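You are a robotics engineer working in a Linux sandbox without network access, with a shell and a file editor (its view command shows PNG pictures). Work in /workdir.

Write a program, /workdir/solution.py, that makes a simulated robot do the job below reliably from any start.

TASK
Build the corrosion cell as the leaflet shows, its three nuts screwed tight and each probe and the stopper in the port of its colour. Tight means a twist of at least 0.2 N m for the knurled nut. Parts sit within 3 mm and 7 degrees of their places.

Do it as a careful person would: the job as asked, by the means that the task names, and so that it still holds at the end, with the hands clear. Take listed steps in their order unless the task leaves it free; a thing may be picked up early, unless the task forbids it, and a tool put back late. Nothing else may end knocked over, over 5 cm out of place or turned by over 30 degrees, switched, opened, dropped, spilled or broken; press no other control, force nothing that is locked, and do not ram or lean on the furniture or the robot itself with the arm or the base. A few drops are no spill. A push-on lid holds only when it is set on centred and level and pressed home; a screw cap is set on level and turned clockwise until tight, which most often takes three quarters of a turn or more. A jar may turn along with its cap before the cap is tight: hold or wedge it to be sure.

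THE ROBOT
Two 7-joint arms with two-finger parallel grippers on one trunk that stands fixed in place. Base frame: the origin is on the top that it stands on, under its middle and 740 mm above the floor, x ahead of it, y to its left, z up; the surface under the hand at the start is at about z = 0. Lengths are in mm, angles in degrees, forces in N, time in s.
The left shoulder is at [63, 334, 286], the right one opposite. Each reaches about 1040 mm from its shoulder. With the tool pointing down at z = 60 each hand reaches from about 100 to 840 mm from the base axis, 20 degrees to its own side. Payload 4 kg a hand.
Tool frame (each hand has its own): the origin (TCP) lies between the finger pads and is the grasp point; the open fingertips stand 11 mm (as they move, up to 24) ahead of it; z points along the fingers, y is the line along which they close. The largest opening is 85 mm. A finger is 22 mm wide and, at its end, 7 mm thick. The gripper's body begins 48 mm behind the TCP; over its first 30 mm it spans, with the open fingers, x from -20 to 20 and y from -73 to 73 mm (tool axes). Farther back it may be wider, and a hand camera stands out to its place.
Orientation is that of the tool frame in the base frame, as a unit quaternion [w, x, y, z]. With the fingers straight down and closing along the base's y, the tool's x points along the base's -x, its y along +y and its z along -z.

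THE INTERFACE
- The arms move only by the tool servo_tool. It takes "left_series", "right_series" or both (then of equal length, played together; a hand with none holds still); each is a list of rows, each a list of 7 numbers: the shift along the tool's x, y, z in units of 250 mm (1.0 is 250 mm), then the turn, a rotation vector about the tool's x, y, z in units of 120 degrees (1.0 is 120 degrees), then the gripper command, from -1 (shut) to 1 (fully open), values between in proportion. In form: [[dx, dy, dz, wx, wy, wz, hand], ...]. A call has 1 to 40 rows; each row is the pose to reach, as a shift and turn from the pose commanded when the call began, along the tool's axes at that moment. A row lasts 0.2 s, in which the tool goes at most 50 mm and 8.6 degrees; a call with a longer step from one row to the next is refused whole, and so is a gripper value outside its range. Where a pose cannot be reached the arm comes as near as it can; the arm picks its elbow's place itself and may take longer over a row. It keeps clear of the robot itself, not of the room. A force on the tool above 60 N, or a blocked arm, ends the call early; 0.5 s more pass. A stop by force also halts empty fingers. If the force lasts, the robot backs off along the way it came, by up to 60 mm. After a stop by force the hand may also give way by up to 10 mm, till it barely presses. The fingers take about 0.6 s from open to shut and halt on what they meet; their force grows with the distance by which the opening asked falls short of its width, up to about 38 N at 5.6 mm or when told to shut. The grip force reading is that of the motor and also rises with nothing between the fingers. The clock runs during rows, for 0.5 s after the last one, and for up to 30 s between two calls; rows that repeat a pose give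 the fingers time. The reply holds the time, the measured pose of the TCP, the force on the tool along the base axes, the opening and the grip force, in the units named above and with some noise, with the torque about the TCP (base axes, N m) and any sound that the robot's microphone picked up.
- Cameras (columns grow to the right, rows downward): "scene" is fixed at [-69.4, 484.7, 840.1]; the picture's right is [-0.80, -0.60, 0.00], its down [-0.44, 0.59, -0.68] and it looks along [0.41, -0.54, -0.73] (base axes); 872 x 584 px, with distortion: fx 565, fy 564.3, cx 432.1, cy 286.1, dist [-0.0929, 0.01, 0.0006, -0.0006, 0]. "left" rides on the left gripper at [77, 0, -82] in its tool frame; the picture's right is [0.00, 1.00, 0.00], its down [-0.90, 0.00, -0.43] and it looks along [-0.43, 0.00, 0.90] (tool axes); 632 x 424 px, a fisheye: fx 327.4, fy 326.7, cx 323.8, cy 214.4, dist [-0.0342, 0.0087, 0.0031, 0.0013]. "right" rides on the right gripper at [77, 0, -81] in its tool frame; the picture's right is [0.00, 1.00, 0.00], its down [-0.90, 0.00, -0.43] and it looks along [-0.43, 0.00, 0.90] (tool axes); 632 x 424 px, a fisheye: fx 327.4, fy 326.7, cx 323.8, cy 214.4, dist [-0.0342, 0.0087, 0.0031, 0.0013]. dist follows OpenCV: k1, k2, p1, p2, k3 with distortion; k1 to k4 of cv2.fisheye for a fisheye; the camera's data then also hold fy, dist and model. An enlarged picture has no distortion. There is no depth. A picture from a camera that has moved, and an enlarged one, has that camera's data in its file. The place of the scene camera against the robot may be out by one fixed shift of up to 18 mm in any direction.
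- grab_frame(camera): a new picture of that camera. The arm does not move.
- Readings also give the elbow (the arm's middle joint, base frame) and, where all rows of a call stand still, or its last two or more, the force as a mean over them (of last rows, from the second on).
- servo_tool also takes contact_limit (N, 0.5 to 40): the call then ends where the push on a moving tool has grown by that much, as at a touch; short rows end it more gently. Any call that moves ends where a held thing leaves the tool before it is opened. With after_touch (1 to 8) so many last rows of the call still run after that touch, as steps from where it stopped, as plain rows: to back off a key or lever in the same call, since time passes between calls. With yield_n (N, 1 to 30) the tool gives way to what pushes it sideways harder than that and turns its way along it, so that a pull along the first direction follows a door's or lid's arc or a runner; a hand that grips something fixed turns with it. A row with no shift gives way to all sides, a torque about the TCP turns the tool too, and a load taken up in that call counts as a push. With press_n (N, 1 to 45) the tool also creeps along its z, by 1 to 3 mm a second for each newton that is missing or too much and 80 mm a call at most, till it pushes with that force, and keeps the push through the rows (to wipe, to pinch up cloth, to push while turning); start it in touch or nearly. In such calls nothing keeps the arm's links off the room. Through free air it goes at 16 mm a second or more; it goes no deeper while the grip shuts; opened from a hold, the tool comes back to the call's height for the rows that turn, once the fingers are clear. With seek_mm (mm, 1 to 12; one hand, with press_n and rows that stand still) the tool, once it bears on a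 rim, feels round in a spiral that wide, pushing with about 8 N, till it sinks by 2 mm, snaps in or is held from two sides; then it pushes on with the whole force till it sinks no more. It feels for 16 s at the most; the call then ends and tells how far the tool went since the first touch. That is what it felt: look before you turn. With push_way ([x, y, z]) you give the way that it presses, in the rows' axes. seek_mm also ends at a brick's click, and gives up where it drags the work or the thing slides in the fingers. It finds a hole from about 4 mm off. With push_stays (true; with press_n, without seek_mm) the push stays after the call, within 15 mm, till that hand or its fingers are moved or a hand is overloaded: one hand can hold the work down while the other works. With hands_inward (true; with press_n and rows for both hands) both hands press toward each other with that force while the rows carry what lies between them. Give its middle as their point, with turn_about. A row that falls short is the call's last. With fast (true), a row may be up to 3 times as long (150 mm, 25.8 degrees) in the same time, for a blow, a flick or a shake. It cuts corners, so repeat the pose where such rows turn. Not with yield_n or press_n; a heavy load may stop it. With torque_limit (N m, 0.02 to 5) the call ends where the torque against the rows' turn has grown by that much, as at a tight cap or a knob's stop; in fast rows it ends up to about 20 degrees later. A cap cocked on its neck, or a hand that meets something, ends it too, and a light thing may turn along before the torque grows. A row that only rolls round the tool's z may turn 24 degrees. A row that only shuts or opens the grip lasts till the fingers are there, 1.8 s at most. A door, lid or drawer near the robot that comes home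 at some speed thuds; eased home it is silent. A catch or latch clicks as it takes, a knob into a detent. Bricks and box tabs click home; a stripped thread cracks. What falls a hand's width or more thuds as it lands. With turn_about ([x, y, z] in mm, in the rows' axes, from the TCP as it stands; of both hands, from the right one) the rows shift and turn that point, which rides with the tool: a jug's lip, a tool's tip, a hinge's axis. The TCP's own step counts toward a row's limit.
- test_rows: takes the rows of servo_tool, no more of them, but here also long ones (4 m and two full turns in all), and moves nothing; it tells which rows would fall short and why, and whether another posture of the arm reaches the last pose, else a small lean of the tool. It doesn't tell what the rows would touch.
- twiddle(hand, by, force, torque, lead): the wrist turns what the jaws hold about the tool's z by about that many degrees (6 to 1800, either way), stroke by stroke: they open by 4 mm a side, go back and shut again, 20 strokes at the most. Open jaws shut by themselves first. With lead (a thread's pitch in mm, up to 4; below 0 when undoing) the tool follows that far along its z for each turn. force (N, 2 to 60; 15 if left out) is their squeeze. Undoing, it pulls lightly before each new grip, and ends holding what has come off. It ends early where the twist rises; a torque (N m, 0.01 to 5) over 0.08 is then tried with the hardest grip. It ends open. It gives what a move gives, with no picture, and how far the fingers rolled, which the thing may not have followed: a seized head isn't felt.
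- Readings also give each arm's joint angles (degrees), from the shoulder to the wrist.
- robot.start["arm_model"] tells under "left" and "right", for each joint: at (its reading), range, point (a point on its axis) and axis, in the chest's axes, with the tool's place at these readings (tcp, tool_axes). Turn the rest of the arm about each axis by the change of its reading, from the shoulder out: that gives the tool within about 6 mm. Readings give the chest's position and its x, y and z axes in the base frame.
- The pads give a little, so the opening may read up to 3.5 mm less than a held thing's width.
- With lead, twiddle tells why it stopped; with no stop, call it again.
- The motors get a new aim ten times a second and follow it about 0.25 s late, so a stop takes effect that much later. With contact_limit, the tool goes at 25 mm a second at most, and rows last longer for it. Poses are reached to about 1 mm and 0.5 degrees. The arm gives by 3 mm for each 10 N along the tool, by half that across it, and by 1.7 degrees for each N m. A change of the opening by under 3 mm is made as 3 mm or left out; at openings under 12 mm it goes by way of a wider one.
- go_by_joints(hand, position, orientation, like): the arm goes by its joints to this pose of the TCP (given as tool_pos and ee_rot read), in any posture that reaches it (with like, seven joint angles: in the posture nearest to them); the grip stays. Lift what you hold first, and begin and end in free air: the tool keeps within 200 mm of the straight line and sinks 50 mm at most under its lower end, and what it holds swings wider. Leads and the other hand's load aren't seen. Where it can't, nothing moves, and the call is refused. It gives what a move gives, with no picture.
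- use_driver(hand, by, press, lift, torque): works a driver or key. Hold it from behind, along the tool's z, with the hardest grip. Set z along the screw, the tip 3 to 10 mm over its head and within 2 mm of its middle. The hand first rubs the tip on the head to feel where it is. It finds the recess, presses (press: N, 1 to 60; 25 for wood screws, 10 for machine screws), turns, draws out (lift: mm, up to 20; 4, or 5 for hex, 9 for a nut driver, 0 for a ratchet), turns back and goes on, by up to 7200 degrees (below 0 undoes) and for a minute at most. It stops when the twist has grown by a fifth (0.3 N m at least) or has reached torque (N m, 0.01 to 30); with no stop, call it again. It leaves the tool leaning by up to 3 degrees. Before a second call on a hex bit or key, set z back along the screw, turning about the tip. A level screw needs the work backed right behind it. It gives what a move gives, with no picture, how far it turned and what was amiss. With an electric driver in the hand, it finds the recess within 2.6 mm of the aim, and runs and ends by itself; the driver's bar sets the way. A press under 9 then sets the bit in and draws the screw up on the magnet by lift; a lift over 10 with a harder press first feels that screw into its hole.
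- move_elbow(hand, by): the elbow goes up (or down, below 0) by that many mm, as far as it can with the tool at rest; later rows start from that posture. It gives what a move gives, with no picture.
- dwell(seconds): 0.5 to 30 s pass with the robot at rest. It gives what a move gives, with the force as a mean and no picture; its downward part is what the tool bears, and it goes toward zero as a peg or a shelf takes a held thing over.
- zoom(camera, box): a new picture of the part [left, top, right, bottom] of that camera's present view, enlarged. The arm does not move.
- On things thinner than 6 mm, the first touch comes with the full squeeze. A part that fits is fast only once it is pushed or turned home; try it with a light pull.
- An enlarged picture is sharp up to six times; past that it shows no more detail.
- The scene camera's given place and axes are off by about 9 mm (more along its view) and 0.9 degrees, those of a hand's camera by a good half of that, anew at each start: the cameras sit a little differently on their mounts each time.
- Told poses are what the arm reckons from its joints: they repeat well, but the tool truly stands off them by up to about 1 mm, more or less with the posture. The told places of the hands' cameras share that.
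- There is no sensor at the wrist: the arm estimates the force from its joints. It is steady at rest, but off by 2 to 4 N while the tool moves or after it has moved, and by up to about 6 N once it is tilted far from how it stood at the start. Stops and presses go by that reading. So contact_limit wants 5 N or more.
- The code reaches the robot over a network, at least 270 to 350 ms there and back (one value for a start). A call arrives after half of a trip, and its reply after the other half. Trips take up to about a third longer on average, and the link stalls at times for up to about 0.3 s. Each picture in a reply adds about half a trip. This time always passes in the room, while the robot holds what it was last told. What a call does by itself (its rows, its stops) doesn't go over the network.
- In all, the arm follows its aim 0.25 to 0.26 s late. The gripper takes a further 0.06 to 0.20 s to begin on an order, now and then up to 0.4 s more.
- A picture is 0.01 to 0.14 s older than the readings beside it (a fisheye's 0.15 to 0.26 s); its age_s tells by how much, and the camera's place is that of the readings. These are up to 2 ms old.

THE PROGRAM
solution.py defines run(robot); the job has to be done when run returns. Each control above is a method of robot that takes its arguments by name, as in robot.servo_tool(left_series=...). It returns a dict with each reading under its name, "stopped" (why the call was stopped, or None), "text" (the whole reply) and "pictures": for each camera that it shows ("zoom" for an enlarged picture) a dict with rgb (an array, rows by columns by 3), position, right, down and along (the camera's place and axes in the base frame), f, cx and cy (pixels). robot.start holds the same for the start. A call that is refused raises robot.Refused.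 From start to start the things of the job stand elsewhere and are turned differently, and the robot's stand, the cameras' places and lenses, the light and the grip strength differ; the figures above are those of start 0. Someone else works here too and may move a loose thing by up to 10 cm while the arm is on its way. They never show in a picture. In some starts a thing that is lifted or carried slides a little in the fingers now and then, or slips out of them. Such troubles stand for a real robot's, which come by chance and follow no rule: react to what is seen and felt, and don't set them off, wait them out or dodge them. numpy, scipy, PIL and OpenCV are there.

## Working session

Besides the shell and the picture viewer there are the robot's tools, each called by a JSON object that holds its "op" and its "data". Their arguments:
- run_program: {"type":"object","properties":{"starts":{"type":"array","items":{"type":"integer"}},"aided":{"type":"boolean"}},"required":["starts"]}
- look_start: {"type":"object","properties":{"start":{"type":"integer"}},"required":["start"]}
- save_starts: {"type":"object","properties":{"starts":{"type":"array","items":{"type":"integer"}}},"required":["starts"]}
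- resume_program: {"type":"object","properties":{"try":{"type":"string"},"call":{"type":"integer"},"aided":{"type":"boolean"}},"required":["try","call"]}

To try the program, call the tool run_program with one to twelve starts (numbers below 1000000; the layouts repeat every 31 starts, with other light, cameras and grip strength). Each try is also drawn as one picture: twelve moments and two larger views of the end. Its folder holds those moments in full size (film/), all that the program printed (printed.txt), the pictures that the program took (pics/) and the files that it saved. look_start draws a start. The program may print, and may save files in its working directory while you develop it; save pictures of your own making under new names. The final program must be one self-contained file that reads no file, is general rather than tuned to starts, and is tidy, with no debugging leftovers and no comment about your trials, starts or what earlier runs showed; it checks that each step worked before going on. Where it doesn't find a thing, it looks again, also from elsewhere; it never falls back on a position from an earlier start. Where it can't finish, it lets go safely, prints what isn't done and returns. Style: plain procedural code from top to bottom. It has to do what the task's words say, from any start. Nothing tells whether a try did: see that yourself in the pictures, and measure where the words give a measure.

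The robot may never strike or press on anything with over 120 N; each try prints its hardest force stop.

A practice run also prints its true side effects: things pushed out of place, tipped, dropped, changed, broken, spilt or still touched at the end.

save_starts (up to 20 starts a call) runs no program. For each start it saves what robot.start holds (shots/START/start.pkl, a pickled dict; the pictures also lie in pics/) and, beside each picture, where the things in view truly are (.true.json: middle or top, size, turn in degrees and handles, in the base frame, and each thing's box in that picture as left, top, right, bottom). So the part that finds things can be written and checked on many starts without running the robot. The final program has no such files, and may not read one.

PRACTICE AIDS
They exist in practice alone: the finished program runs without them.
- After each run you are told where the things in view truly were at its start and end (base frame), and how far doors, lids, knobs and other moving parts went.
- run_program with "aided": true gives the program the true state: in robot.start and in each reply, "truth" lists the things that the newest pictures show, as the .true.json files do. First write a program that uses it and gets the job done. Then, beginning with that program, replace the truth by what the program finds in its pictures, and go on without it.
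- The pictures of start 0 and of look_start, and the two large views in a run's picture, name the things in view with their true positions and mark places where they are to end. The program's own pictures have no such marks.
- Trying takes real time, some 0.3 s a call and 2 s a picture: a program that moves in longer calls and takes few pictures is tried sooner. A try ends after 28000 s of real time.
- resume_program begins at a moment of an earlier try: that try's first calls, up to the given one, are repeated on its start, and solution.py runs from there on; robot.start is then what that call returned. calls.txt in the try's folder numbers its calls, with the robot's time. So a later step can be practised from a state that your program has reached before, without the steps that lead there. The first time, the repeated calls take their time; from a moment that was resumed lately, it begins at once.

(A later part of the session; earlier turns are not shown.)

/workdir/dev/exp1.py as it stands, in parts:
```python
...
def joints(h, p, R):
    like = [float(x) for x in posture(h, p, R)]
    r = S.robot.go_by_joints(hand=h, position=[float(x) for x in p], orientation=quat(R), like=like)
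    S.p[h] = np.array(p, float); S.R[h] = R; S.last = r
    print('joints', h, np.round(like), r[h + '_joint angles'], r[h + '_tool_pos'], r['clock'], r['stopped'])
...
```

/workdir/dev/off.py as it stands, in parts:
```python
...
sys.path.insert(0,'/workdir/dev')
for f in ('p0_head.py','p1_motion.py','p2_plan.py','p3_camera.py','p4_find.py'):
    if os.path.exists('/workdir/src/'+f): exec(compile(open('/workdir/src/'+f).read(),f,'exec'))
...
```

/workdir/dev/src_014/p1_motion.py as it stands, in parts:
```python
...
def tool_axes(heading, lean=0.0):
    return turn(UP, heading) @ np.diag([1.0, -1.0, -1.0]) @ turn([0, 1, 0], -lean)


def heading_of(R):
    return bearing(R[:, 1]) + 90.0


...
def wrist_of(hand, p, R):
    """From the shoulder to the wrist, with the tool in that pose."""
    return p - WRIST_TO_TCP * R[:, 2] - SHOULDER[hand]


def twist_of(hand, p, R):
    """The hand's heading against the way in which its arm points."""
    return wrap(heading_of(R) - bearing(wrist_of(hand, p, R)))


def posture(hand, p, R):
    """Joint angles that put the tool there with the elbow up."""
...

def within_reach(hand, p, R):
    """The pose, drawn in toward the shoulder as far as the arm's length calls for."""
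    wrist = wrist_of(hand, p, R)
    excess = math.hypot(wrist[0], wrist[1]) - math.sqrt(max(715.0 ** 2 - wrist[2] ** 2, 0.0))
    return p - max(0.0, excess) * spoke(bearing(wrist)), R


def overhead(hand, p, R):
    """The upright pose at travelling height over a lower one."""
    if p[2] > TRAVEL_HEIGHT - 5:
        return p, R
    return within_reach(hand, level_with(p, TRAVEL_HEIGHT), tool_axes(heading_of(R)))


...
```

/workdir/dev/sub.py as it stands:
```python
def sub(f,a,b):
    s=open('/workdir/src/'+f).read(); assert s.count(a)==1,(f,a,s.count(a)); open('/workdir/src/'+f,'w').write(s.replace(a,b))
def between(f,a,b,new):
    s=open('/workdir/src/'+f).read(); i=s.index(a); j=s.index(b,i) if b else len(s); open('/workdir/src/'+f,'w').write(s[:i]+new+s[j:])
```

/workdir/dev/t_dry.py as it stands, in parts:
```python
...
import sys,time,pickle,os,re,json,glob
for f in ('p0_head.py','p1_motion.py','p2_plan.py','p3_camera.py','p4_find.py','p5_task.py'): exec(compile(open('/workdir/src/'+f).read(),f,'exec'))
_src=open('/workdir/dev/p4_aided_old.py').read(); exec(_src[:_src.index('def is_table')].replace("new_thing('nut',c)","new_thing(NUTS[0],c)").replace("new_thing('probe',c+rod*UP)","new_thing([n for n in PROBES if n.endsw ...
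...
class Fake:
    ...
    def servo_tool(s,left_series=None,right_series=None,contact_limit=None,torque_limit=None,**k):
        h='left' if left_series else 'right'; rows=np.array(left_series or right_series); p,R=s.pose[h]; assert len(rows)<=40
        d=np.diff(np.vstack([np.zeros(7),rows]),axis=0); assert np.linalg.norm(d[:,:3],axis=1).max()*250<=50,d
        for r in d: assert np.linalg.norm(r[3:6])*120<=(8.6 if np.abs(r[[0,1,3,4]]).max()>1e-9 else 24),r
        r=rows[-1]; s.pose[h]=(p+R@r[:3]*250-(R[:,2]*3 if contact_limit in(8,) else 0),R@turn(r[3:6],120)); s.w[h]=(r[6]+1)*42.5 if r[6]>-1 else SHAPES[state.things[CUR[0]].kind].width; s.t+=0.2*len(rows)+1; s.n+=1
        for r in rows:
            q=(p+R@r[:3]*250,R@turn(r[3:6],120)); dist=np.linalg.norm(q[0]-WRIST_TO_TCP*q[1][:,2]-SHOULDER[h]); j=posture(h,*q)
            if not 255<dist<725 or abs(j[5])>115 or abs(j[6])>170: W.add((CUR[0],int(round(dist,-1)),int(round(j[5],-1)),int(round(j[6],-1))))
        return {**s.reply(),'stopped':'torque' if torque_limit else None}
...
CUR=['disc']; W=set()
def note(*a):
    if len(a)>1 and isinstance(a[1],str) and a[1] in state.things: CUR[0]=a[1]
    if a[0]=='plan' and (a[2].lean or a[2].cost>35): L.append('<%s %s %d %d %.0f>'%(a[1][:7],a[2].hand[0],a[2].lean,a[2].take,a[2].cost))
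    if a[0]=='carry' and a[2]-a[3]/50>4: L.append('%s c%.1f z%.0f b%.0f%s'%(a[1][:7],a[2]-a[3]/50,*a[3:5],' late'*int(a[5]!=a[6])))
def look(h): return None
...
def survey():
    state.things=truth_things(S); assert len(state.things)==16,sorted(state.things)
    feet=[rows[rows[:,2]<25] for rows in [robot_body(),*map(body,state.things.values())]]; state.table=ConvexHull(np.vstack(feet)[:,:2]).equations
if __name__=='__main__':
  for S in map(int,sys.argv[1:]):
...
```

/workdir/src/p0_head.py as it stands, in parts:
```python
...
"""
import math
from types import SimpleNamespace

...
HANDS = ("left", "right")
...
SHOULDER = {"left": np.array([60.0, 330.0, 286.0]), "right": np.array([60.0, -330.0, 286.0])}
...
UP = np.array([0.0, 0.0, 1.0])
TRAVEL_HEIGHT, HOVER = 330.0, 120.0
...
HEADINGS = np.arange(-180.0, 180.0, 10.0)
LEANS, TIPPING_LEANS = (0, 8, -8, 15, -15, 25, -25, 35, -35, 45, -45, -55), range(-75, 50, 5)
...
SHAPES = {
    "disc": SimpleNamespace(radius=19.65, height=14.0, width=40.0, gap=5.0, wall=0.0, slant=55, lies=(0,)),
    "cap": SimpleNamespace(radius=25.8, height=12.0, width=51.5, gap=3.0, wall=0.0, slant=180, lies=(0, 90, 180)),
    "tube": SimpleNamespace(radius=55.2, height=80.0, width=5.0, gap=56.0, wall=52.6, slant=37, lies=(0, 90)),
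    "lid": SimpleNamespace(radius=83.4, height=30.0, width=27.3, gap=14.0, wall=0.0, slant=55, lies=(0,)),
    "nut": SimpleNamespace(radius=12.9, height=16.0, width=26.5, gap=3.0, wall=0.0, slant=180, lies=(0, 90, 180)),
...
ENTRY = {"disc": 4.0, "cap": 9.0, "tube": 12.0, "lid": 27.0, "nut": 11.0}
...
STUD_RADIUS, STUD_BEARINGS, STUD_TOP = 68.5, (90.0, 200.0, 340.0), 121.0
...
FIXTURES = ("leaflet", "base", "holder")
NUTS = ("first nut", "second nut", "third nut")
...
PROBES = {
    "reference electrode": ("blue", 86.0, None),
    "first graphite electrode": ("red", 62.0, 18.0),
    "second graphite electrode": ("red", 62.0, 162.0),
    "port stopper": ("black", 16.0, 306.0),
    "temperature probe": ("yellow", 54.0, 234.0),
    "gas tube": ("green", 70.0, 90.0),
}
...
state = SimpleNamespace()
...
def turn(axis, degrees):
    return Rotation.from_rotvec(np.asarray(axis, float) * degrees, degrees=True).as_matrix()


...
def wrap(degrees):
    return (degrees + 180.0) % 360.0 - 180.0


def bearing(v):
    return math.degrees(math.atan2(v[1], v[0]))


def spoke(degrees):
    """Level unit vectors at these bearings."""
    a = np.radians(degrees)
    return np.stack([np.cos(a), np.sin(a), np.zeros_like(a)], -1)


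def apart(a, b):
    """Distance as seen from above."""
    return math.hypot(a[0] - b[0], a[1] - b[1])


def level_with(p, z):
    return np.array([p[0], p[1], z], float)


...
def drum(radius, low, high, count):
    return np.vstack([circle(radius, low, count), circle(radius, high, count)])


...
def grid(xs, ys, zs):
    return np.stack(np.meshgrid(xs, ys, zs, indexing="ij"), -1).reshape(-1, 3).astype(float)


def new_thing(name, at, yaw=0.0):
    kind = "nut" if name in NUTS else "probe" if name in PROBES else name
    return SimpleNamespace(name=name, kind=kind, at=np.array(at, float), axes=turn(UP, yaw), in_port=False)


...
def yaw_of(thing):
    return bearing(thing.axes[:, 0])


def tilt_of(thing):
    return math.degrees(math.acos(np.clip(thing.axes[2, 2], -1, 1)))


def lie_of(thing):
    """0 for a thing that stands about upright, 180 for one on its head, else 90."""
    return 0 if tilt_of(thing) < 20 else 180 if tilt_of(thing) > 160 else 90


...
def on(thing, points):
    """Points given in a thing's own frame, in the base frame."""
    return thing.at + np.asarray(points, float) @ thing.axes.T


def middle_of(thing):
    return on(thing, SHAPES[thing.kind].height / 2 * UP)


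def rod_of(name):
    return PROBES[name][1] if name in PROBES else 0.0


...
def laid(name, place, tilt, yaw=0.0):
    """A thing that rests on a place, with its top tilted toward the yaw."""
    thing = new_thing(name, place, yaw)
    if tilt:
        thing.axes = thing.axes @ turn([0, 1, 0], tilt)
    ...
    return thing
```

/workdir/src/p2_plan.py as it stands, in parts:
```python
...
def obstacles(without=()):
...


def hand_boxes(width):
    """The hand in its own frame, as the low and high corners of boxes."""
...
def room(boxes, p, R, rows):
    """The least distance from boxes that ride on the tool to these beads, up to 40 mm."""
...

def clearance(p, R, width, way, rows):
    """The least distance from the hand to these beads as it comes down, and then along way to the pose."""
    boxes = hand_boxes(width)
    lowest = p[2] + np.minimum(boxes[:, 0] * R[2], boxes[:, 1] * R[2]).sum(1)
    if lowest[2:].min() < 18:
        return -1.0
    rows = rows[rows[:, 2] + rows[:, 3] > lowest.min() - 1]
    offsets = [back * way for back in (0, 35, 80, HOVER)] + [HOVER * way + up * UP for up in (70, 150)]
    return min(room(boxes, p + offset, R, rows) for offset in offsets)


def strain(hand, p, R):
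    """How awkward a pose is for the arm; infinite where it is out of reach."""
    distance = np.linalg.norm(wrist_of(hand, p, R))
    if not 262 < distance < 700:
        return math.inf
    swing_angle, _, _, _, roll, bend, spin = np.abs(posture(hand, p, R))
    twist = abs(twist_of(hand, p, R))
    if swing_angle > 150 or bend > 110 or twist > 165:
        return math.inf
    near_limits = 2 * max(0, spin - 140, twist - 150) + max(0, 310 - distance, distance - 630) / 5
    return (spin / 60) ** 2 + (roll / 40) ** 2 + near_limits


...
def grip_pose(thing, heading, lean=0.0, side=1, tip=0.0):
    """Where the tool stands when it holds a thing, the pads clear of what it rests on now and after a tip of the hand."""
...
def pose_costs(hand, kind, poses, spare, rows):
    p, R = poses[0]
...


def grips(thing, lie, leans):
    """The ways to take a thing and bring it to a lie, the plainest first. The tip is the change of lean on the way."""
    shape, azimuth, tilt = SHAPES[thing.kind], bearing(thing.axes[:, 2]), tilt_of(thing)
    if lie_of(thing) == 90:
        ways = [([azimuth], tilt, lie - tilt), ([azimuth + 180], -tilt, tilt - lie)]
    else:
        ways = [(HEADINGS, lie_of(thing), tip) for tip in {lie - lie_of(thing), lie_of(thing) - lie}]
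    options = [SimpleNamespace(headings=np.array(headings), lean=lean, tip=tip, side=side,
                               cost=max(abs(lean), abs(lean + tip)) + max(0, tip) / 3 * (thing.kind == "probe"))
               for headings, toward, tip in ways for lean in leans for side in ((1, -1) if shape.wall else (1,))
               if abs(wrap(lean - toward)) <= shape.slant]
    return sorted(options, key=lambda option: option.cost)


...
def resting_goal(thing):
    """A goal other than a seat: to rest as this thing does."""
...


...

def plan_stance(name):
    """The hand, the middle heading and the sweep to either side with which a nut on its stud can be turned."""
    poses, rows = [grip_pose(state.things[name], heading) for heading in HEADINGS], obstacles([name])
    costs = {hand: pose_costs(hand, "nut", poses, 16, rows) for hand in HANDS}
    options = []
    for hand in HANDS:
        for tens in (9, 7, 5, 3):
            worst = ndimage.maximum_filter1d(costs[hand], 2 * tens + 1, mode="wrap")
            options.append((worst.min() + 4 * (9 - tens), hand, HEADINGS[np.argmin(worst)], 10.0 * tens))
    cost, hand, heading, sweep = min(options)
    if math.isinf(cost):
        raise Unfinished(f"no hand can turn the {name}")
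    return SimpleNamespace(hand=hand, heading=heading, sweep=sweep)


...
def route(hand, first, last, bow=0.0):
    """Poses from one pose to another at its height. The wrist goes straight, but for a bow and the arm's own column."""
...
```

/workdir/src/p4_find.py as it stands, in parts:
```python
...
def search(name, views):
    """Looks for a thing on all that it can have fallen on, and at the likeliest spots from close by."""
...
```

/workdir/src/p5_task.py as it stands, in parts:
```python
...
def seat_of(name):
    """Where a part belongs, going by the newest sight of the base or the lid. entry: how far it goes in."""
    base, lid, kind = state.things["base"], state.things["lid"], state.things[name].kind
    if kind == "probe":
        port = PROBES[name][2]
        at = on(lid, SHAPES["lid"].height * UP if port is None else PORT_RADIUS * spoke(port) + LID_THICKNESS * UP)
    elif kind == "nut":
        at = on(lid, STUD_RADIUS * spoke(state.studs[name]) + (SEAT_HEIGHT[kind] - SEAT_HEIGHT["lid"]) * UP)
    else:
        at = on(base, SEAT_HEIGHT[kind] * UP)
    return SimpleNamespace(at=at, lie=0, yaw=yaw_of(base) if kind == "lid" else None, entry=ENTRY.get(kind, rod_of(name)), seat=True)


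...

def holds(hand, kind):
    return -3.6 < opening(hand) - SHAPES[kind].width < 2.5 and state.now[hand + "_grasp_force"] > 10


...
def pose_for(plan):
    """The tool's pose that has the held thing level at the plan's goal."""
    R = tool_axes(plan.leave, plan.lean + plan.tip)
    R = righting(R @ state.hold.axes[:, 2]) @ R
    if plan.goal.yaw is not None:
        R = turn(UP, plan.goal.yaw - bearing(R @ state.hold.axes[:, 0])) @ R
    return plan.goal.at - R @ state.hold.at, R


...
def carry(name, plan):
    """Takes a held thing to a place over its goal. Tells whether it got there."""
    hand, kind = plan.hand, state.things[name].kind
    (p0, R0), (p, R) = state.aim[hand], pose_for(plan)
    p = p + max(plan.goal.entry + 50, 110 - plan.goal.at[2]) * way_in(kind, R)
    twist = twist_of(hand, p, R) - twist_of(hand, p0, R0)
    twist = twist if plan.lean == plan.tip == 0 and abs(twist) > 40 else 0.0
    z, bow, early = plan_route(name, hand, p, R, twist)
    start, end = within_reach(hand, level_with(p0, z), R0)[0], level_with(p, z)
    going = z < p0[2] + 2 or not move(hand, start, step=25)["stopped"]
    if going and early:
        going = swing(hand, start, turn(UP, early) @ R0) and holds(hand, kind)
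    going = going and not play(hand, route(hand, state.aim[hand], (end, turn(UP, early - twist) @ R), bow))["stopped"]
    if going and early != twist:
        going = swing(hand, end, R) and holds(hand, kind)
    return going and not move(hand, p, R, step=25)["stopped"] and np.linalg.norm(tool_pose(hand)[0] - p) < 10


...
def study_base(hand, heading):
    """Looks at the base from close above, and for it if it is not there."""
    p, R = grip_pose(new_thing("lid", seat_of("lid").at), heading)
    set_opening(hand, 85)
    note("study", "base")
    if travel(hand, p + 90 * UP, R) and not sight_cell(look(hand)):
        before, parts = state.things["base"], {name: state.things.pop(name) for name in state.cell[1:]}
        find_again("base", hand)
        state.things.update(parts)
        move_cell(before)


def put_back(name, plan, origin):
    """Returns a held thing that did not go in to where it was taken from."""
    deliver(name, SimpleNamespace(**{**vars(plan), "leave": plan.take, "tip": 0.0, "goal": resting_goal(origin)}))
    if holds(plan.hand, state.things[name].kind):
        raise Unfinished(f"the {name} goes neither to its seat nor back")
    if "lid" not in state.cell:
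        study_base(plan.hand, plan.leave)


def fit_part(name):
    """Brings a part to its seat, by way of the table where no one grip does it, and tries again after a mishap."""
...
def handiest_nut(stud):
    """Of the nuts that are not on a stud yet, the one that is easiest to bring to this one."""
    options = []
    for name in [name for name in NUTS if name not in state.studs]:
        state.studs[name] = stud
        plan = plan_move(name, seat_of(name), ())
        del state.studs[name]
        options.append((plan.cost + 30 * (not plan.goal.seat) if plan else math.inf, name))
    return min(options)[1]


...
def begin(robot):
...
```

```bash
cd /workdir && cat > dev/t_fall.py <<'EOF'
# dry run of the recovery planning with random fallen poses
exec(open('/workdir/dev/t_dry.py').read().split("if __name__")[0])
def note(*a):
    if len(a)>1 and isinstance(a[1],str) and a[1] in state.things: CUR[0]=a[1]
    if a[0]=='plan': L.append('<%s %d>%d c%.0f%s>'%(a[2].hand[0],a[2].lean,a[2].lean+a[2].tip,a[2].cost,'S'*a[2].goal.seat))
    if a[0]=='carry' and a[2]-a[3]/50>6: L.append('c%.1f z%.0f'%(a[2]-a[3]/50,a[3]))
ORDER=['disc','cap','tube','lid',*NUTS,*PROBES]
def setup(name,rng):
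    survey()
    for n,s in zip(NUTS,STUD_BEARINGS): state.studs[n]=s
    for n in ORDER[:ORDER.index(name)]:
        t=state.things[n]; g=seat_of(n); t.at=g.at-6*UP*(n in NUTS); t.axes=turn(UP,g.yaw or 0); t.in_port=n in PROBES; state.cell.append(n)
    start=state.things[name].at; rows=obstacles([name]); rows=rows[rows[:,2]-rows[:,3]<125]
    for _ in range(999):
        at=level_with(start+(seat_of(name).at-start)*rng.uniform()+rng.normal(0,45,3),0); lie=rng.choice(SHAPES[state.things[name].kind].lies[1:])
        t=laid(name,at,lie,rng.uniform(0,360)); sh=SHAPES[t.kind]
        pts=on(t,np.vstack([drum(sh.radius,0,sh.height,12),np.outer(np.linspace(0,-rod_of(name),8),UP)]))
        if (np.linalg.norm(pts[:,None,:2]-rows[None,:,:2],axis=2)-rows[:,3]).min()>8: state.things[name]=t; return t,(np.linalg.norm(middle_of(t)[:2]-rows[:,:2],axis=1)-rows[:,3]).min()
if __name__=='__main__':
  for S in map(int,sys.argv[2:]):
    rng=np.random.default_rng(S)
    for name in ('cap','tube',NUTS[1],NUTS[2],'reference electrode','first graphite electrode','port stopper','temperature probe','gas tube'):
        if not re.search(sys.argv[1],name): continue
        L=[]; W=set(); t0=time.time(); r=Fake(); begin(r); t,free=setup(name,rng); s=f'{S} {name[:8]} {t.at.round()} {lie_of(t)} free {free:.0f}'
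        try: fit_part(name)
        except (Unfinished,AssertionError) as e: L.append('FAIL '+str(e)[:60])
        print(s,'%.0fs'%(time.time()-t0),' '.join(L),str(sorted(W)[:2]) if W else '',flush=True)
EOF
python3 dev/t_fall.py . 0 1 2 > /tmp/a.txt 2>&1 & python3 dev/t_fall.py . 3 5 6 > /tmp/b.txt 2>&1; wait; cat /tmp/a.txt /tmp/b.txt | cut -c1-200
```

```text
0 cap [159.  -6.  12.] 180 free 80 22s <r 40>-50 c53> <r 0>0 c3> <r 0>0 c3> <r -5>-5 c8> <r 0>0 c4> <r 0>0 c3> <r -5>-5 c8> <r 0>0 c4> <r 0>0 c3> <r -5>-5 c8> <r 0>0 c4> <r 0>0 c3> <r -5>-5 c8> <r 0>0
0 tube [328. 271.  55.] 90 free 79 2s <l -55>35 c119> <r 0>0 c3S> 
0 second n [ 275. -255.   13.] 90 free 31 2s FAIL no grip reaches the second nut 
0 third nu [ 220. -416.   16.] 180 free 127 2s <l -50>40 c55> <r 35>-55 c78> <l 0>0 c5S> 
0 referenc [ 283. -268.    8.] 90 free 29 1s FAIL no grip reaches the reference electrode 
0 first gr [ 364. -248.    8.] 90 free 30 1s FAIL no grip reaches the first graphite electrode 
0 port sto [ 340. -250.    8.] 90 free 27 1s FAIL no grip reaches the port stopper 
0 temperat [ 318. -248.    8.] 90 free 21 1s FAIL no grip reaches the temperature probe 
0 gas tube [ 247. -337.    8.] 90 free 89 2s <l 0>0 c14> <r 0>0 c5> <l -55>35 c215S> [('gas tube', 320, 60, 170), ('gas tube', 330, 50, -180)]
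1 cap [152. 558.  12.] 180 free 150 7s <l 40>-50 c55> c28.6 z110 <r 40>-50 c96> <r 0>0 c9S> [('cap', 240, -40, 0), ('cap', 240, -30, 10)]
1 tube [237. 340.  55.] 90 free 67 0s FAIL no grip reaches the tube 
1 second n [458.  -9.  16.] 180 free 43 21s <l 35>-55 c81> <r 40>-50 c94> <r 0>0 c6S> [('second nut', 240, -70, -10), ('second nut', 250, -60, -10)]
1 third nu [221.  -6.  13.] 90 free 47 4s <r 5>5 c14> <r 35>-55 c112> <r 0>0 c6S> [('third nut', 670, 120, -140), ('third nut', 670, 120, -130)]
1 referenc [303.  17.   8.] 90 free 17 0s FAIL no grip reaches the reference electrode 
1 first gr [302.  44.   8.] 90 free 31 1s FAIL no grip reaches the first graphite electrode 
1 port sto [238.  -2.   8.] 90 free 31 1s FAIL no grip reaches the port stopper 
1 temperat [292.  40.   8.] 90 free 32 1s FAIL no grip reaches the temperature probe 
1 gas tube [399. -25.   8.] 90 free 40 8s <r 5>4 c18> <r 0>0 c7> <l 0>0 c14> <l 0>0 c3> <l -5>-5 c8> <l 5>5 c9> <l 0>0 c18> <l -10>-10 c14> <l 0>0 c5> <l 0>0 c3> <l -5>-5 c8> <l 5>5 c9> <l 0>0 c18> <l
2 cap [309. 292.  12.] 180 free 101 9s <r -50>40 c58> <l -5>-5 c18> <l 0>0 c3> <r 0>0 c5> <l 40>-50 c57> <r 0>0 c9S> [('cap', 240, -40, -10), ('cap', 250, -50, 0)]
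2 tube [ 39. 210.  55.] 90 free 77 1s <r -55>34 c70> <r 0>0 c4S> 
2 second n [309. -60.  16.] 180 free 26 51s FAIL no grip reaches the second nut 
2 third nu [ 128. -116.   13.] 90 free 80 3s <l 0>0 c9> <r 35>-55 c70> <l 0>0 c5S> 
2 referenc [156. -81.   8.] 90 free 37 1s FAIL no grip reaches the reference electrode 
2 first gr [194. -85.   8.] 90 free 34 1s FAIL no grip reaches the first graphite electrode 
2 port sto [223. -72.   8.] 90 free 44 1s FAIL no grip reaches the port stopper 
2 temperat [ 221. -270.    8.] 90 free 24 1s FAIL no grip reaches the temperature probe 
2 gas tube [201. -75.   8.] 90 free 31 1s FAIL no grip reaches the gas tube 
3 cap [243. 103.  26.] 90 free 82 2s <r 40>-49 c63> <l 0>0 c8S> 
3 tube [142. -25.  55.] 90 free 103 3s <l -55>34 c90> <l 0>0 c3S> 
3 second n [ 418. -377.   13.] 90 free 73 2s <r 0>0 c4> <r 40>-50 c53> <l 0>0 c5S> [('second nut', 250, -50, 0)]
3 third nu [  93. -205.   16.] 180 free 78 2s <l -50>40 c56> <r 35>-55 c60> <r 0>0 c10S> [('third nut', 230, -70, 0), ('third nut', 230, -60, 0)]
3 referenc [ 192. -348.    8.] 90 free 34 1s FAIL no grip reaches the reference electrode 
3 first gr [ 380. -364.    8.] 90 free 46 1s FAIL no grip reaches the first graphite electrode 
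3 port sto [ 350. -337.    8.] 90 free 20 1s FAIL no grip reaches the port stopper 
3 temperat [ 261. -351.    8.] 90 free 14 0s FAIL no grip reaches the temperature probe 
3 gas tube [ 366. -497.    8.] 90 free 19 1s FAIL no grip reaches the gas tube 
5 cap [232. 369.  26.] 90 free 121 3s <r -5>-5 c21> <l 35>-55 c76> <l 0>0 c8S> [('cap', 330, 50, -180), ('cap', 330, 50, -170)]
5 tube [ 37. 242.  55.] 90 free 70 1s <r -55>34 c63> <l 0>0 c4S> 
5 second n [415.  39.  13.] 90 free 40 3s <l 0>0 c8> <l 40>-50 c69> <l 0>0 c5S> [('second nut', 320, 50, 170), ('second nut', 320, 50, 180)]
5 third nu [144. -43.  13.] 90 free 59 14s <l 5>4 c16> <l 0>0 c3> <l -5>-5 c9> <l 5>5 c8> <l 10>10 c18> <r 0>0 c11> <r 0>0 c3> <r -5>-5 c9> <l 40>-50 c62> <l 0>0 c5S> [('third nut', 320, 50, 170), ('t
5 referenc [408. -36.   8.] 90 free 26 0s FAIL no grip reaches the reference electrode 
5 first gr [432. -33.   8.] 90 free 53 1s FAIL no grip reaches the first graphite electrode 
5 port sto [409. -13.   8.] 90 free 26 1s FAIL no grip reaches the port stopper 
5 temperat [ 423. -114.    8.] 90 free 42 1s FAIL no grip reaches the temperature probe 
5 gas tube [ 238. -149.    8.] 90 free 31 0s FAIL no grip reaches the gas tube 
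6 cap [255. 197.  12.] 180 free 33 10s <l 40>-50 c64> <l 40>-50 c62> <l 0>0 c8S> [('cap', 280, 50, -180), ('cap', 290, 50, -180)]
6 tube [247. 289.  55.] 90 free 98 1s <r -55>34 c66> <r 0>0 c4S> [('tube', 700, 120, 40), ('tube', 710, 120, 40)]
6 second n [411.  64.  16.] 180 free 62 28s <l -50>40 c61> <r 0>0 c9> <r 0>0 c4> <r 0>0 c4> <r 0>0 c4> <r 0>0 c4> <r 0>0 c4> <r 0>0 c4> <r 0>0 c4> <r 0>0 c4> <r 0>0 c4> <r 0>0 c4> <r 0>0 c4> <r 0>0 c4
6 third nu [ 115. -135.   13.] 90 free 100 24s <l 0>0 c3> <l 0>0 c3> <l 0>0 c3> <l 0>0 c3> <l 0>0 c3> <l 0>0 c3> <l 0>0 c3> <l 0>0 c3> <l 0>0 c3> <l 0>0 c3> <l 0>0 c3> <l 0>0 c3> <l 0>0 c3> <l 0>0 c3>
6 referenc [341. -33.   8.] 90 free 36 1s FAIL no grip reaches the reference electrode 
6 first gr [ 386. -184.    8.] 90 free 26 1s FAIL no grip reaches the first graphite electrode 
6 port sto [260. -74.   8.] 90 free 26 1s FAIL no grip reaches the port stopper 
6 temperat [188. -61.   8.] 90 free 48 2s <l 10>9 c25> <r 35>-55 c91S> 
6 gas tube [219. -89.   8.] 90 free 57 1s FAIL no grip reaches the gas tube 
```

```bash
cd /workdir && cat > /tmp/e3.py <<'EOF'
import sys; sys.path.insert(0,'/workdir/dev')
from sub import *
between('p1_motion.py','def within_reach','def overhead','''def within_reach(hand, p, R):
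    """The pose, moved toward or away from the shoulder as far as the arm's length calls for."""
    wrist = wrist_of(hand, p, R)
    radius, (least, most) = math.hypot(wrist[0], wrist[1]), np.sqrt(np.maximum(np.array([260.0, 715.0]) ** 2 - wrist[2] ** 2, 0.0))
    return p + (np.clip(radius, least, most) - radius) * spoke(bearing(wrist)), R


''')
sub('p2_plan.py','''    twist = abs(twist_of(hand, p, R))
    if swing_angle > 150 or bend > 110 or twist > 165:
        return math.inf
    near_limits = 2 * max(0, spin - 140, twist - 150) + max(0, 310 - distance, distance - 630) / 5
    return (spin / 60) ** 2 + (roll / 40) ** 2 + near_limits
''','''    twist = twist_of(hand, p, R)
    if swing_angle > 150 or bend > 110 or abs(twist) > 165:
        return math.inf
    twist_when_upright = twist + wrap(bearing(wrist_of(hand, p, R)) - bearing(p - SHOULDER[hand]))
    near_limits = 2 * max(0, spin - 140, abs(twist) - 150, abs(twist_when_upright) - 150) + max(0, bend - 95)
    return (spin / 60) ** 2 + (roll / 40) ** 2 + near_limits + max(0, 310 - distance, distance - 630) / 5
''')
between('p2_plan.py','def grips(','def plan_stance','''def facings(thing):
    """The headings at which the pads can close on a thing, each set with the thing's tilt toward them."""
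    if lie_of(thing) != 90:
        return [(HEADINGS, lie_of(thing))]
    azimuth, tilt = np.array([bearing(thing.axes[:, 2])]), tilt_of(thing)
    return [(azimuth, tilt), (azimuth + 180, -tilt)]


def grips(thing, goal, leans):
    """The ways to take a thing and have it lie as at goal, the plainest first. The tip is the change of lean on the way."""
    shape, options = SHAPES[thing.kind], []
    for (firsts, before), (lasts, after) in itertools.product(facings(thing), facings(goal)):
        tip = wrap(after - before)
        for lean, side in itertools.product(leans, (1, -1) if shape.wall else (1,)):
            if abs(tip) < 120 and abs(wrap(lean - before)) <= shape.slant:
                cost = max(abs(lean), abs(lean + tip)) + max(0, tip) / 3 * (thing.kind == "probe")
                options.append(SimpleNamespace(firsts=firsts, lasts=lasts, lean=lean, tip=tip, side=side, cost=cost))
    return sorted(options, key=lambda option: option.cost)


def plan_carry(thing, goal, leans, shunned=()):
    """The cheapest way for one hand to take a thing and set it down at goal, or None."""
    rows, keyed = obstacles([thing.name]), goal.seat and thing.kind == "lid"
    best = None
    for grip in grips(thing, goal, leans):
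        if best and best.cost < grip.cost + 12:
            break
        lasts = grip.lasts + (wrap(yaw_of(goal) - yaw_of(thing)) if keyed else 0.0)
        taking = [grip_pose(thing, heading, grip.lean, grip.side, grip.tip) for heading in grip.firsts]
        hold = (thing.at - taking[0][0]) @ taking[0][1]
        for hand in HANDS:
            take = pose_costs(hand, thing.kind, taking, 20, rows)
            for earlier in shunned:
                if (earlier.hand, earlier.lean) == (hand, grip.lean):
                    take[np.abs(wrap(grip.firsts - earlier.take)) < 25] += 15
            if np.isinf(take).all():
                continue
            leaving = [(goal.at - R @ hold, R) for R in [tool_axes(heading, grip.lean + grip.tip) for heading in lasts]]
            leave = pose_costs(hand, thing.kind, leaving, 12, rows)
            i = np.argmin(take + leave if keyed else take)
            j = i if keyed else np.argmin(leave)
            cost = take[i] + leave[j] + grip.cost
            if cost < cost_of(best):
                best = SimpleNamespace(hand=hand, lean=grip.lean, tip=grip.tip, side=grip.side, take=grip.firsts[i],
                                       leave=lasts[j], goal=goal, cost=cost)
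    return best


def cost_of(plan):
    return plan.cost if plan else math.inf


def as_goal(thing, seat=False):
    """A goal is the thing as it is to end. Its entry is how far it goes into something on the way there."""
    entry = ENTRY[thing.kind] if seat and thing.kind in ENTRY else 0.0 if lie_of(thing) else rod_of(thing.name)
    return SimpleNamespace(**{**vars(thing), "entry": entry, "seat": seat})


def resting_goals(name, lie=0):
    """Ways to put a thing down on the bare table so that it can be taken again, the roomiest places first."""
    rows, shape = obstacles([name]), SHAPES[state.things[name].kind]
    rows = rows[rows[:, 2] - rows[:, 3] < 200]
    radius = math.hypot(shape.radius, shape.height / 2 + rod_of(name)) if lie == 90 else shape.radius
    places = []
    for at in grid(np.arange(130, 521, 20), np.arange(-400, 401, 20), [0]):
        free = (np.hypot(*(rows[:, :2] - at[:2]).T) - rows[:, 3]).min() - radius
        on_table = (state.table @ [at[0], at[1], 1]).max() < -radius
        reach = [apart(at, SHOULDER[hand]) for hand in HANDS]
        if free > 15 and on_table and max(reach) < 660 and min(reach) > 200:
            places.append((min(free, 90) - 0.1 * abs(min(reach) - 400), at))
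    chosen = []
    for _, at in sorted(places, key=lambda place: -place[0]):
        if all(apart(at, other) > 50 for other in chosen):
            chosen.append(at)
    return [as_goal(laid(name, at, lie, yaw)) for at in chosen[:8] for yaw in (range(0, 360, 30) if lie == 90 else [0])]


def plan_righting(thing, seat, shunned):
    """Plans the next step for a thing that has fallen over: to upright, or to lie where it can be set upright."""
    uprights = [seat] if thing.kind == "probe" else resting_goals(thing.name)[:4]

    def to_upright(start, shunned=()):
        return min([plan_carry(start, goal, TIPPING_LEANS, shunned) for goal in uprights], key=cost_of, default=None)

    best = to_upright(thing, shunned)
    least = cost_of(best)
    for goal in resting_goals(thing.name, 90) if lie_of(thing) else ():
        if least < 110:
            break
        first = plan_carry(thing, goal, TIPPING_LEANS, shunned)
        cost = max(cost_of(first), cost_of(first and to_upright(goal))) + 25
        if cost < least:
            best, least = first, cost
    if not best and lie_of(thing) == 180:
        best = min([plan_carry(thing, goal, LEANS, shunned) for goal in resting_goals(thing.name, 180)[:2]], key=cost_of, default=None)
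    return best


def plan_move(name, seat, shunned):
    """Plans the way to the seat; where no upright grip does it, the way to a resting place on the table."""
    thing = state.things[name]
    if tilt_of(thing) > 4:
        best = plan_righting(thing, seat, shunned)
        if not best and name == "tube":  # Its two ends are alike.
            thing.at, thing.axes = on(thing, SHAPES[name].height * UP), thing.axes @ turn([0, 1, 0], 180)
            best = plan_righting(thing, seat, shunned)
        return best
    if thing.kind == "probe":
        return plan_carry(thing, seat, LEANS[:7], shunned)
    best = plan_carry(thing, seat, (0,), shunned)
    least = cost_of(best)
    for goal in resting_goals(name) if least > 35 else ():
        goal.axes = thing.axes
        onward = plan_carry(goal, seat, (0,))
        first = plan_carry(thing, goal, LEANS, shunned) if cost_of(onward) + 15 < least else None
        if first and max(first.cost - abs(first.lean), onward.cost) + 15 < least:
            best, least = first, max(first.cost - abs(first.lean), onward.cost) + 15
        if least < 45 and not best.goal.seat:
            break
    return best


''')
sub('p0_head.py','import math\n','import itertools\nimport math\n')
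between('p5_task.py','''    return SimpleNamespace(at=at, lie=0''','def holds','''    return as_goal(new_thing(name, at, yaw_of(base)), seat=True)


def is_seated(name):
    thing, seat = state.things[name], seat_of(name)
    aligned = tilt_of(thing) < 4 and (name != "lid" or abs(wrap(yaw_of(thing) - yaw_of(seat))) < 3)
    return aligned and np.linalg.norm(thing.at - seat.at) < 2.5


''')
sub('p5_task.py',"going by the newest sight of the base or the lid. entry: how far it goes in.","going by the newest sight of the base or the lid.")
sub('p5_task.py','''    if plan.goal.yaw is not None:
        R = turn(UP, plan.goal.yaw - bearing''','''    if plan.goal.seat and plan.goal.kind == "lid":
        R = turn(UP, yaw_of(plan.goal) - bearing''')
sub('p5_task.py','resting_goal(origin)','as_goal(origin)')
sub('p5_task.py','''grip_pose(new_thing("lid", seat_of("lid").at), heading)''','''grip_pose(seat_of("lid"), heading)''')
sub('p5_task.py',"(plan.cost + 30 * (not plan.goal.seat) if plan else math.inf, name)","(cost_of(plan) + 30 * bool(plan and not plan.goal.seat), name)")
EOF
python3 /tmp/e3.py && sed -i 's/turn(UP,g.yaw or 0)/g.axes/' dev/t_fall.py && (python3 dev/t_fall.py "cap|tube|nut|ref|temp" 0 1 2 > /tmp/a.txt 2>&1 & python3 dev/t_fall.py "cap|tube|nut|ref|temp" 3 5 6 > /tmp/b.txt 2>&1; wait; cat /tmp/a.txt /tmp/b.txt | cut -c1-170)
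```

```text
Still running in the background as job /tmp/bash_jobs.1000/ec1be423af52 (pid 5580).
```

```bash
sleep 200; cat /tmp/a.txt /tmp/b.txt | cut -c1-170
```

```text
0 cap [159.  -6.  12.] 180 free 80 3s <r 40>-50 c84> <r 40>-50 c57> <r 0>0 c8S> [('cap', 230, -60, 10), ('cap', 240, -60, 10)]
0 tube [328. 271.  55.] 90 free 79 15s <l -55>35 c119> <r 0>0 c3S> 
0 second n [ 275. -255.   13.] 90 free 31 8s FAIL no grip reaches the second nut 
0 third nu [ 220. -416.   16.] 180 free 127 2s <r 40>-50 c82> <l 40>-50 c58> <l 0>0 c5S> [('third nut', 310, 50, -180), ('third nut', 310, 50, 180)]
0 referenc [ 283. -268.    8.] 90 free 29 6s FAIL no grip reaches the reference electrode 
0 temperat [ 424. -220.    8.] 90 free 38 7s FAIL no grip reaches the temperature probe 
0 gas tube [ 279. -270.    8.] 90 free 40 24s <l -10>-10 c29> <r -45>45 c94S> 
1 cap [152. 558.  12.] 180 free 150 57s <l 40>-50 c56> c26.2 z110 <r 40>-50 c96> <r 0>0 c9S> [('cap', 250, -50, 0), ('cap', 250, -20, 20)]
1 tube [237. 340.  55.] 90 free 67 1s FAIL no grip reaches the tube 
1 second n [458.  -9.  16.] 180 free 43 293s <l 35>-55 c78> <r 40>-50 c95> <r 0>0 c6S> [('second nut', 230, -70, -10), ('second nut', 240, -60, 0)]
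1 third nu [221.  -6.  13.] 90 free 47 7s <l -5>-5 c16> <l 40>-50 c76> c20.5 z367 <l 0>0 c6S> [('third nut', 170, -70, -10), ('third nut', 180, -70, -10)]
1 referenc [303.  17.   8.] 90 free 17 1s FAIL no grip reaches the reference electrode 
1 temperat [292.  40.   8.] 90 free 32 4s FAIL no grip reaches the temperature probe 
1 gas tube [399. -25.   8.] 90 free 40 9s <l 5>5 c20> <l -40>50 c113S> 
2 cap [309. 292.  12.] 180 free 101 7s <r 40>-50 c60> <l 40>-50 c64> <l 0>0 c8S> [('cap', 290, 50, -180), ('cap', 290, 50, 180)]
2 tube [ 39. 210.  55.] 90 free 77 1s <r -55>35 c70> <l 0>0 c4S> 
3 cap [243. 103.  26.] 90 free 82 1s <r 40>-49 c63> <l 0>0 c8S> 
3 tube [142. -25.  55.] 90 free 103 2s <l -55>35 c90> <l 0>0 c3S> 
3 second n [ 418. -377.   13.] 90 free 73 1s <r 0>0 c5> <r 40>-50 c53> <l 0>0 c5S> [('second nut', 250, -50, 0)]
3 third nu [  93. -205.   16.] 180 free 78 1s <l -55>35 c67> <r 40>-50 c53> <r 0>0 c10S> [('third nut', 250, -50, 0)]
3 referenc [ 192. -348.    8.] 90 free 34 5s FAIL no grip reaches the reference electrode 
3 temperat [ 346. -335.    8.] 90 free 27 2s FAIL no grip reaches the temperature probe 
3 gas tube [ 374. -359.    8.] 90 free 39 4s FAIL no grip reaches the gas tube 
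5 cap [232. 369.  26.] 90 free 121 2s <r -5>-5 c34> <l 40>-50 c60> <l 0>0 c8S> [('cap', 320, 50, 170), ('cap', 320, 50, 180)]
5 tube [ 37. 242.  55.] 90 free 70 1s <r -55>35 c63> <l 0>0 c4S> 
5 second n [415.  39.  13.] 90 free 40 2s <l 0>0 c17> <l 40>-50 c58> <l 0>0 c5S> [('second nut', 320, 50, 170), ('second nut', 320, 50, 180)]
5 third nu [144. -43.  13.] 90 free 59 6s <l 5>5 c20> <l 40>-50 c62> c23.5 z367 <l 0>0 c5S> [('third nut', 320, 50, 170), ('third nut', 320, 50, 180)]
5 referenc [408. -36.   8.] 90 free 26 1s FAIL no grip reaches the reference electrode 
5 temperat [ 435. -125.    8.] 90 free 51 3s FAIL no grip reaches the temperature probe 
5 gas tube [ 238. -149.    8.] 90 free 31 2s FAIL no grip reaches the gas tube 
6 cap [255. 197.  12.] 180 free 33 25s <l 40>-50 c70> <l 40>-50 c64> c7.0 z150 <l 0>0 c8S> [('cap', 270, 50, 170), ('cap', 280, 50, -180)]
6 tube [247. 289.  55.] 90 free 98 1s <r -55>35 c66> <r 0>0 c4S> [('tube', 700, 120, 40), ('tube', 710, 120, 40)]
6 second n [411.  64.  16.] 180 free 62 12s <l -50>40 c73> <l 40>-50 c65> <r 0>0 c5S> [('second nut', 300, 50, 170), ('second nut', 300, 50, 180)]
6 third nu [ 115. -135.   13.] 90 free 100 3s <l 0>0 c8> <l 40>-50 c64> <l 0>0 c7S> [('third nut', 280, 50, -180), ('third nut', 280, 50, -170)]
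6 referenc [341. -33.   8.] 90 free 36 3s FAIL no grip reaches the reference electrode 
6 temperat [261. -60.   8.] 90 free 33 4s <l 40>40 c55> <r 40>-50 c77S> 
6 gas tube [190. -56.   8.] 90 free 40 4s FAIL no grip reaches the gas tube 
```

```bash
cd /workdir && kill -- -$(cat /tmp/bash_jobs.1000/ec1be423af52/pid); cat > /tmp/e4.py <<'EOF'
import sys; sys.path.insert(0,'/workdir/dev')
from sub import *
sub('p0_head.py','Rotation.from_rotvec(np.asarray(axis, float) * degrees, degrees=True).as_matrix()','cv2.Rodrigues(np.asarray(axis, float) * math.radians(degrees))[0]')
sub('p2_plan.py','''    swing_angle, _, _, _, roll, bend, spin = np.abs(posture(hand, p, R))
    twist = twist_of(hand, p, R)
    if swing_angle > 150 or bend > 110 or abs(twist) > 165:
''','''    joints, twist = posture(hand, p, R), twist_of(hand, p, R)
    swing_angle, _, _, _, roll, bend, spin = np.abs(joints)
    if joints[5] < -15:  # The wrist gets there by rolling round, not by bending back.
        roll, spin = 180 - roll, 180 - spin
    if swing_angle > 150 or bend > 110 or roll > 135 or abs(twist) > 165:
''')
between('p2_plan.py','def clearance(','def strain','''def lowest_points(boxes, p, R):
    return p[2] + np.minimum(boxes[:, 0] * R[2], boxes[:, 1] * R[2]).sum(1)


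def clears_table(p, R):
    """Whether all of the hand but the fingers stays well above the table."""
    return lowest_points(hand_boxes(40)[2:], p, R).min() > 18


def clearance(p, R, width, way, rows):
    """The least distance from the hand to these beads as it comes down, and then along way to the pose."""
    boxes = hand_boxes(width)
    rows = rows[rows[:, 2] + rows[:, 3] > lowest_points(boxes, p, R).min() - 1]
    offsets = [back * way for back in (0, 35, 80, HOVER)] + [HOVER * way + up * UP for up in (70, 150)]
    return min(room(boxes, p + offset, R, rows) for offset in offsets)


''')
sub('p2_plan.py','''        taking = [grip_pose(thing, heading, grip.lean, grip.side, grip.tip) for heading in grip.firsts]
        hold = (thing.at - taking[0][0]) @ taking[0][1]
''','''        p, R = grip_pose(thing, grip.firsts[0], grip.lean, grip.side, grip.tip)
        hold, last = (thing.at - p) @ R, tool_axes(lasts[0], grip.lean + grip.tip)
        if not (clears_table(p, R) and clears_table(goal.at - last @ hold, last)):
            continue
        taking = [grip_pose(thing, heading, grip.lean, grip.side, grip.tip) for heading in grip.firsts]
''')
sub('p2_plan.py','for at in chosen[:8] for yaw in (range(0, 360, 30) if lie == 90 else [0])]','for at in chosen[:8] for yaw in (range(0, 360, 45) if lie == 90 else [0])]')
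sub('p2_plan.py','''    for goal in resting_goals(thing.name, 90) if lie_of(thing) else ():
        if least < 110:''','''    for k, goal in enumerate(resting_goals(thing.name, 90) if lie_of(thing) else ()):
        if least < 100 + 2 * k:''')
sub('p2_plan.py','resting_goals(thing.name)[:4]','resting_goals(thing.name)[:3]')
EOF
python3 /tmp/e4.py && python3 - <<'EOF'
s=open('/workdir/dev/t_dry.py').read()
s=s.replace("if not 255<dist<725 or abs(j[5])>115 or abs(j[6])>170: W.add((CUR[0],int(round(dist,-1)),int(round(j[5],-1)),int(round(j[6],-1))))","""if j[5]<-15: j[4],j[6]=180-abs(j[4]),180-abs(j[6])
            if not 255<dist<725 or abs(j[5])>115 or abs(j[6])>170 or abs(j[4])>165: W.add((sys._getframe(4).f_code.co_name if sys._getframe(3).f_code.co_name=='move' else sys._getframe(3).f_code.co_name,int(round(dist,-1)),*[int(round(v,-1)) for v in j[4:]]))""")
open('/workdir/dev/t_dry.py','w').write(s)
EOF
(timeout 500 python3 dev/t_fall.py "cap|^tube|nut|gas" 0 1 2 > /tmp/a.txt 2>&1 & timeout 500 python3 dev/t_fall.py "cap|^tube|nut|gas" 3 5 6 > /tmp/b.txt 2>&1; wait; cat /tmp/a.txt /tmp/b.txt | cut -c1-190)
```

```text
0 cap [159.  -6.  12.] 180 free 80 5s <r 40>-50 c75> <r 40>-50 c79> <r 0>0 c8S> 
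0 tube [328. 271.  55.] 90 free 79 4s <l -55>35 c119> <r 0>0 c3S> 
0 second n [ 275. -255.   13.] 90 free 31 5s FAIL no grip reaches the second nut 
0 third nu [ 220. -416.   16.] 180 free 127 3s <l -50>40 c71> <r 40>-50 c66> <l 0>0 c5S> 
0 gas tube [ 286. -278.    8.] 90 free 32 2s FAIL no grip reaches the gas tube 
1 cap [152. 558.  12.] 180 free 150 7s <l -55>35 c132> c8.8 z315 <r 40>-50 c94> <r 0>0 c9S> [('carry', 350, -40, 60, 170), ('take', 310, -60, 50, -170)]
1 tube [237. 340.  55.] 90 free 67 1s FAIL no grip reaches the tube 
1 second n [458.  -9.  16.] 180 free 43 16s <r 35>-55 c157> <l 40>-50 c98> c24.7 z367 <l 0>0 c8S> [('carry', 440, -20, 70, 170), ('let_go', 390, -30, 60, 180)]
1 third nu [221.  -6.  13.] 90 free 47 3s <l -5>-5 c16> <l 40>-50 c82> c12.2 z367 <l 0>0 c6S> 
1 gas tube [294.  26.   8.] 90 free 29 1s FAIL no grip reaches the gas tube 
2 cap [309. 292.  12.] 180 free 101 3s <r -55>35 c71> c6.2 z165 <r 40>-50 c65> <r 0>0 c14S> 
2 tube [ 39. 210.  55.] 90 free 77 1s <r -55>35 c70> <l 0>0 c4S> 
2 second n [309. -60.  16.] 180 free 26 27s FAIL no grip reaches the second nut 
2 third nu [ 128. -116.   13.] 90 free 80 3s <l 0>0 c10> <r -50>40 c67> <r 0>0 c5S> 
2 gas tube [211. -98.   8.] 90 free 42 6s <l 0>0 c16> <r 40>-50 c99S> 
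3 cap [243. 103.  26.] 90 free 82 1s <r 40>-50 c70> <l 0>0 c8S> 
3 tube [142. -25.  55.] 90 free 103 1s <l -55>35 c90> <l 0>0 c3S> 
3 second n [ 418. -377.   13.] 90 free 73 2s <r 0>0 c5> <r 40>-50 c65> <l 0>0 c5S> 
3 third nu [  93. -205.   16.] 180 free 78 3s <l -50>40 c79> <r 40>-50 c64> <r 0>0 c10S> 
3 gas tube [ 193. -345.    8.] 90 free 33 4s FAIL no grip reaches the gas tube 
5 cap [232. 369.  26.] 90 free 121 3s <r -5>-5 c26> <r -50>40 c61> <l 0>0 c14S> 
5 tube [ 37. 242.  55.] 90 free 70 2s <r -55>35 c130> <l 0>0 c4S> 
5 second n [415.  39.  13.] 90 free 40 2s <l 0>0 c17> <l 40>-50 c80> <l 0>0 c5S> 
5 third nu [144. -43.  13.] 90 free 59 2s <l 5>5 c20> <l 40>-50 c87> c21.9 z367 <l 0>0 c5S> [('carry', 670, 40, 120, -120)]
5 gas tube [414. -36.   8.] 90 free 33 1s FAIL no grip reaches the gas tube 
6 cap [255. 197.  12.] 180 free 33 7s <l 40>-50 c106> <l 40>-50 c106> c7.4 z120 <l 0>0 c8S> 
6 tube [247. 289.  55.] 90 free 98 1s <r -55>35 c68> c6.7 z232 <l 0>0 c3S> 
6 second n [411.  64.  16.] 180 free 62 7s <l -50>40 c99> <r 40>-50 c76> <r 0>0 c6S> 
6 third nu [ 115. -135.   13.] 90 free 100 2s <l 0>0 c3> <r 35>-55 c72> <l 0>0 c8S> 
6 gas tube [184. -19.   8.] 90 free 22 3s FAIL no grip reaches the gas tube 
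```

```bash
cd /workdir && cat > /tmp/d1.py <<'EOF'
import sys
src=open('/workdir/dev/t_fall.py').read()
exec(src.split("if __name__=='__main__':\n  for S")[0])
_pr=plan_route
def plan_route(name,hand,p,R,twist):
    out=_pr(name,hand,p,R,twist); z,bow,early=out; p0,R0=state.aim[hand]; rows=obstacles([name]); boxes=hand_boxes(26)
    print(name,hand,'from',p0.round(),round(heading_of(R0)),round(twist_of(hand,p0,R0)),'to',p.round(),round(heading_of(R)),round(twist_of(hand,p,R)),out)
    for zz in (max(p0[2],p[2]),z):
        poses=route(hand,(within_reach(hand,level_with(p0,zz),R0)[0],R0),(level_with(p,zz),R),bow)
        print('  ',[(q[0].round().astype(int).tolist()[:2],round(room(boxes,*q,rows))) for q in poses[::3]])
    return out
for S,names in ((5,('cap','tube',NUTS[1],NUTS[2])),(1,('cap','tube',NUTS[1]))):
    rng=np.random.default_rng(S)
    for name in names:
        L=[]; W=set(); r=Fake(); begin(r); t,free=setup(name,rng)
        if name==names[-1]: print({n:t.at.round().tolist() for n,t in state.things.items() if n in FIXTURES}); fit_part(name)
EOF
python3 /tmp/d1.py 2>&1 | cut -c1-330
```

```text
{'base': [296.0, 93.0, 0.0], 'holder': [321.0, -107.0, 0.0], 'leaflet': [499.0, -79.0, 0.0]}
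third nut left from [141. -41. 138.] -34 41 to [ 153. -120.  126.] 0 75 (np.float64(138.3959494666155), 0, 0.0)
   [([142, -50], 40), ([145, -78], 40), ([151, -109], 40)]
   [([142, -50], 40), ([145, -78], 40), ([151, -109], 40)]
third nut left from [  61. -120.  112.] 180 -66 to [  57. -154.   98.] 20 132 (np.float64(367.2017158699384), 0, 0.0)
   [([44, -107], 24), ([-6, -69], -3), ([-65, -72], 7), ([-111, -99], 39), ([-140, -143], 40), ([-146, -198], 40), ([-115, -242], 40), ([-69, -265], 17), ([-18, -263], -6), ([31, -235], -1), ([50, -174], 30)]
   [([44, -107], 40), ([-6, -69], 5), ([-65, -72], 13), ([-111, -99], 40), ([-140, -143], 40), ([-146, -198], 40), ([-115, -242], 40), ([-69, -265], 40), ([-18, -263], 25), ([31, -235], 16), ([50, -174], 40)]
third nut left from [ 148. -121.  137.] -80 -1 to [274.  28. 198.] -50 5 (np.float64(197.97532360592612), -70, 0.0)
   [([154, -96], 40), ([171, -29], 40), ([204, 37], 40), ([274, 28], 40)]
   [([154, -96], 40), ([171, -29], 40), ([204, 37], 40), ([274, 28], 40)]
{'base': [324.0, 163.0, 0.0], 'holder': [315.0, -92.0, 0.0], 'leaflet': [508.0, 85.0, 0.0]}
second nut right from [458. -84. 119.] -90 -100 to [ 301. -291.   81.] 135 153 (np.float64(148.55550101593508), 70, 0.0)
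   [([452, -102], 24), ([435, -156], 11), ([440, -213], 40), ([457, -272], 40), ([497, -310], 40), ([537, -338], 40), ([575, -344], 40), ([595, -331], 40), ([606, -309], 40), ([576, -280], 40), ([532, -257], 40), ([464, -247], 40), ([385, -262], 40), ([301, -291], 40)]
   [([452, -102], 40), ([435, -156], 33), ([440, -213], 40), ([457, -272], 40), ([497, -310], 40), ([537, -338], 40), ([575, -344], 40), ([595, -331], 40), ([606, -309], 40), ([576, -280], 40), ([532, -257], 40), ([464, -247], 40), ([385, -262], 40), ([301, -291], 40)]
second nut left from [ 168. -158.  112.] 135 -130 to [  91. -160.   98.] 0 113 (np.float64(367.2017158699384), 70, 0.0)
   [([165, -147], 14), ([155, -112], 18), ([123, -90], 9), ([79, -74], 8), ([26, -90], 10), ([-21, -113], 38), ([-57, -154], 40), ([-70, -196], 40), ([-73, -240], 22), ([-43, -263], 4), ([-10, -272], -17), ([32, -256], -17), ([64, -214], 14), ([91, -160], 40)]
   [([165, -147], 40), ([155, -112], 40), ([123, -90], 40), ([79, -74], 40), ([26, -90], 40), ([-21, -113], 38), ([-57, -154], 40), ([-70, -196], 40), ([-73, -240], 40), ([-43, -263], 37), ([-10, -272], 18), ([32, -256], 6), ([64, -214], 29), ([91, -160], 40)]
second nut left from [ 188. -160.  137.] 250 -35 to [256. 167. 198.] -40 0 (np.float64(197.97532360592618), 0, 0.0)
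   [([193, -135], 40), ([209, -56], 40), ([225, 19], 40), ([236, 74], 40), ([246, 118], 40), ([253, 155], 40)]
   [([193, -135], 40), ([209, -56], 40), ([225, 19], 40), ([236, 74], 40), ([246, 118], 40), ([253, 155], 40)]
```

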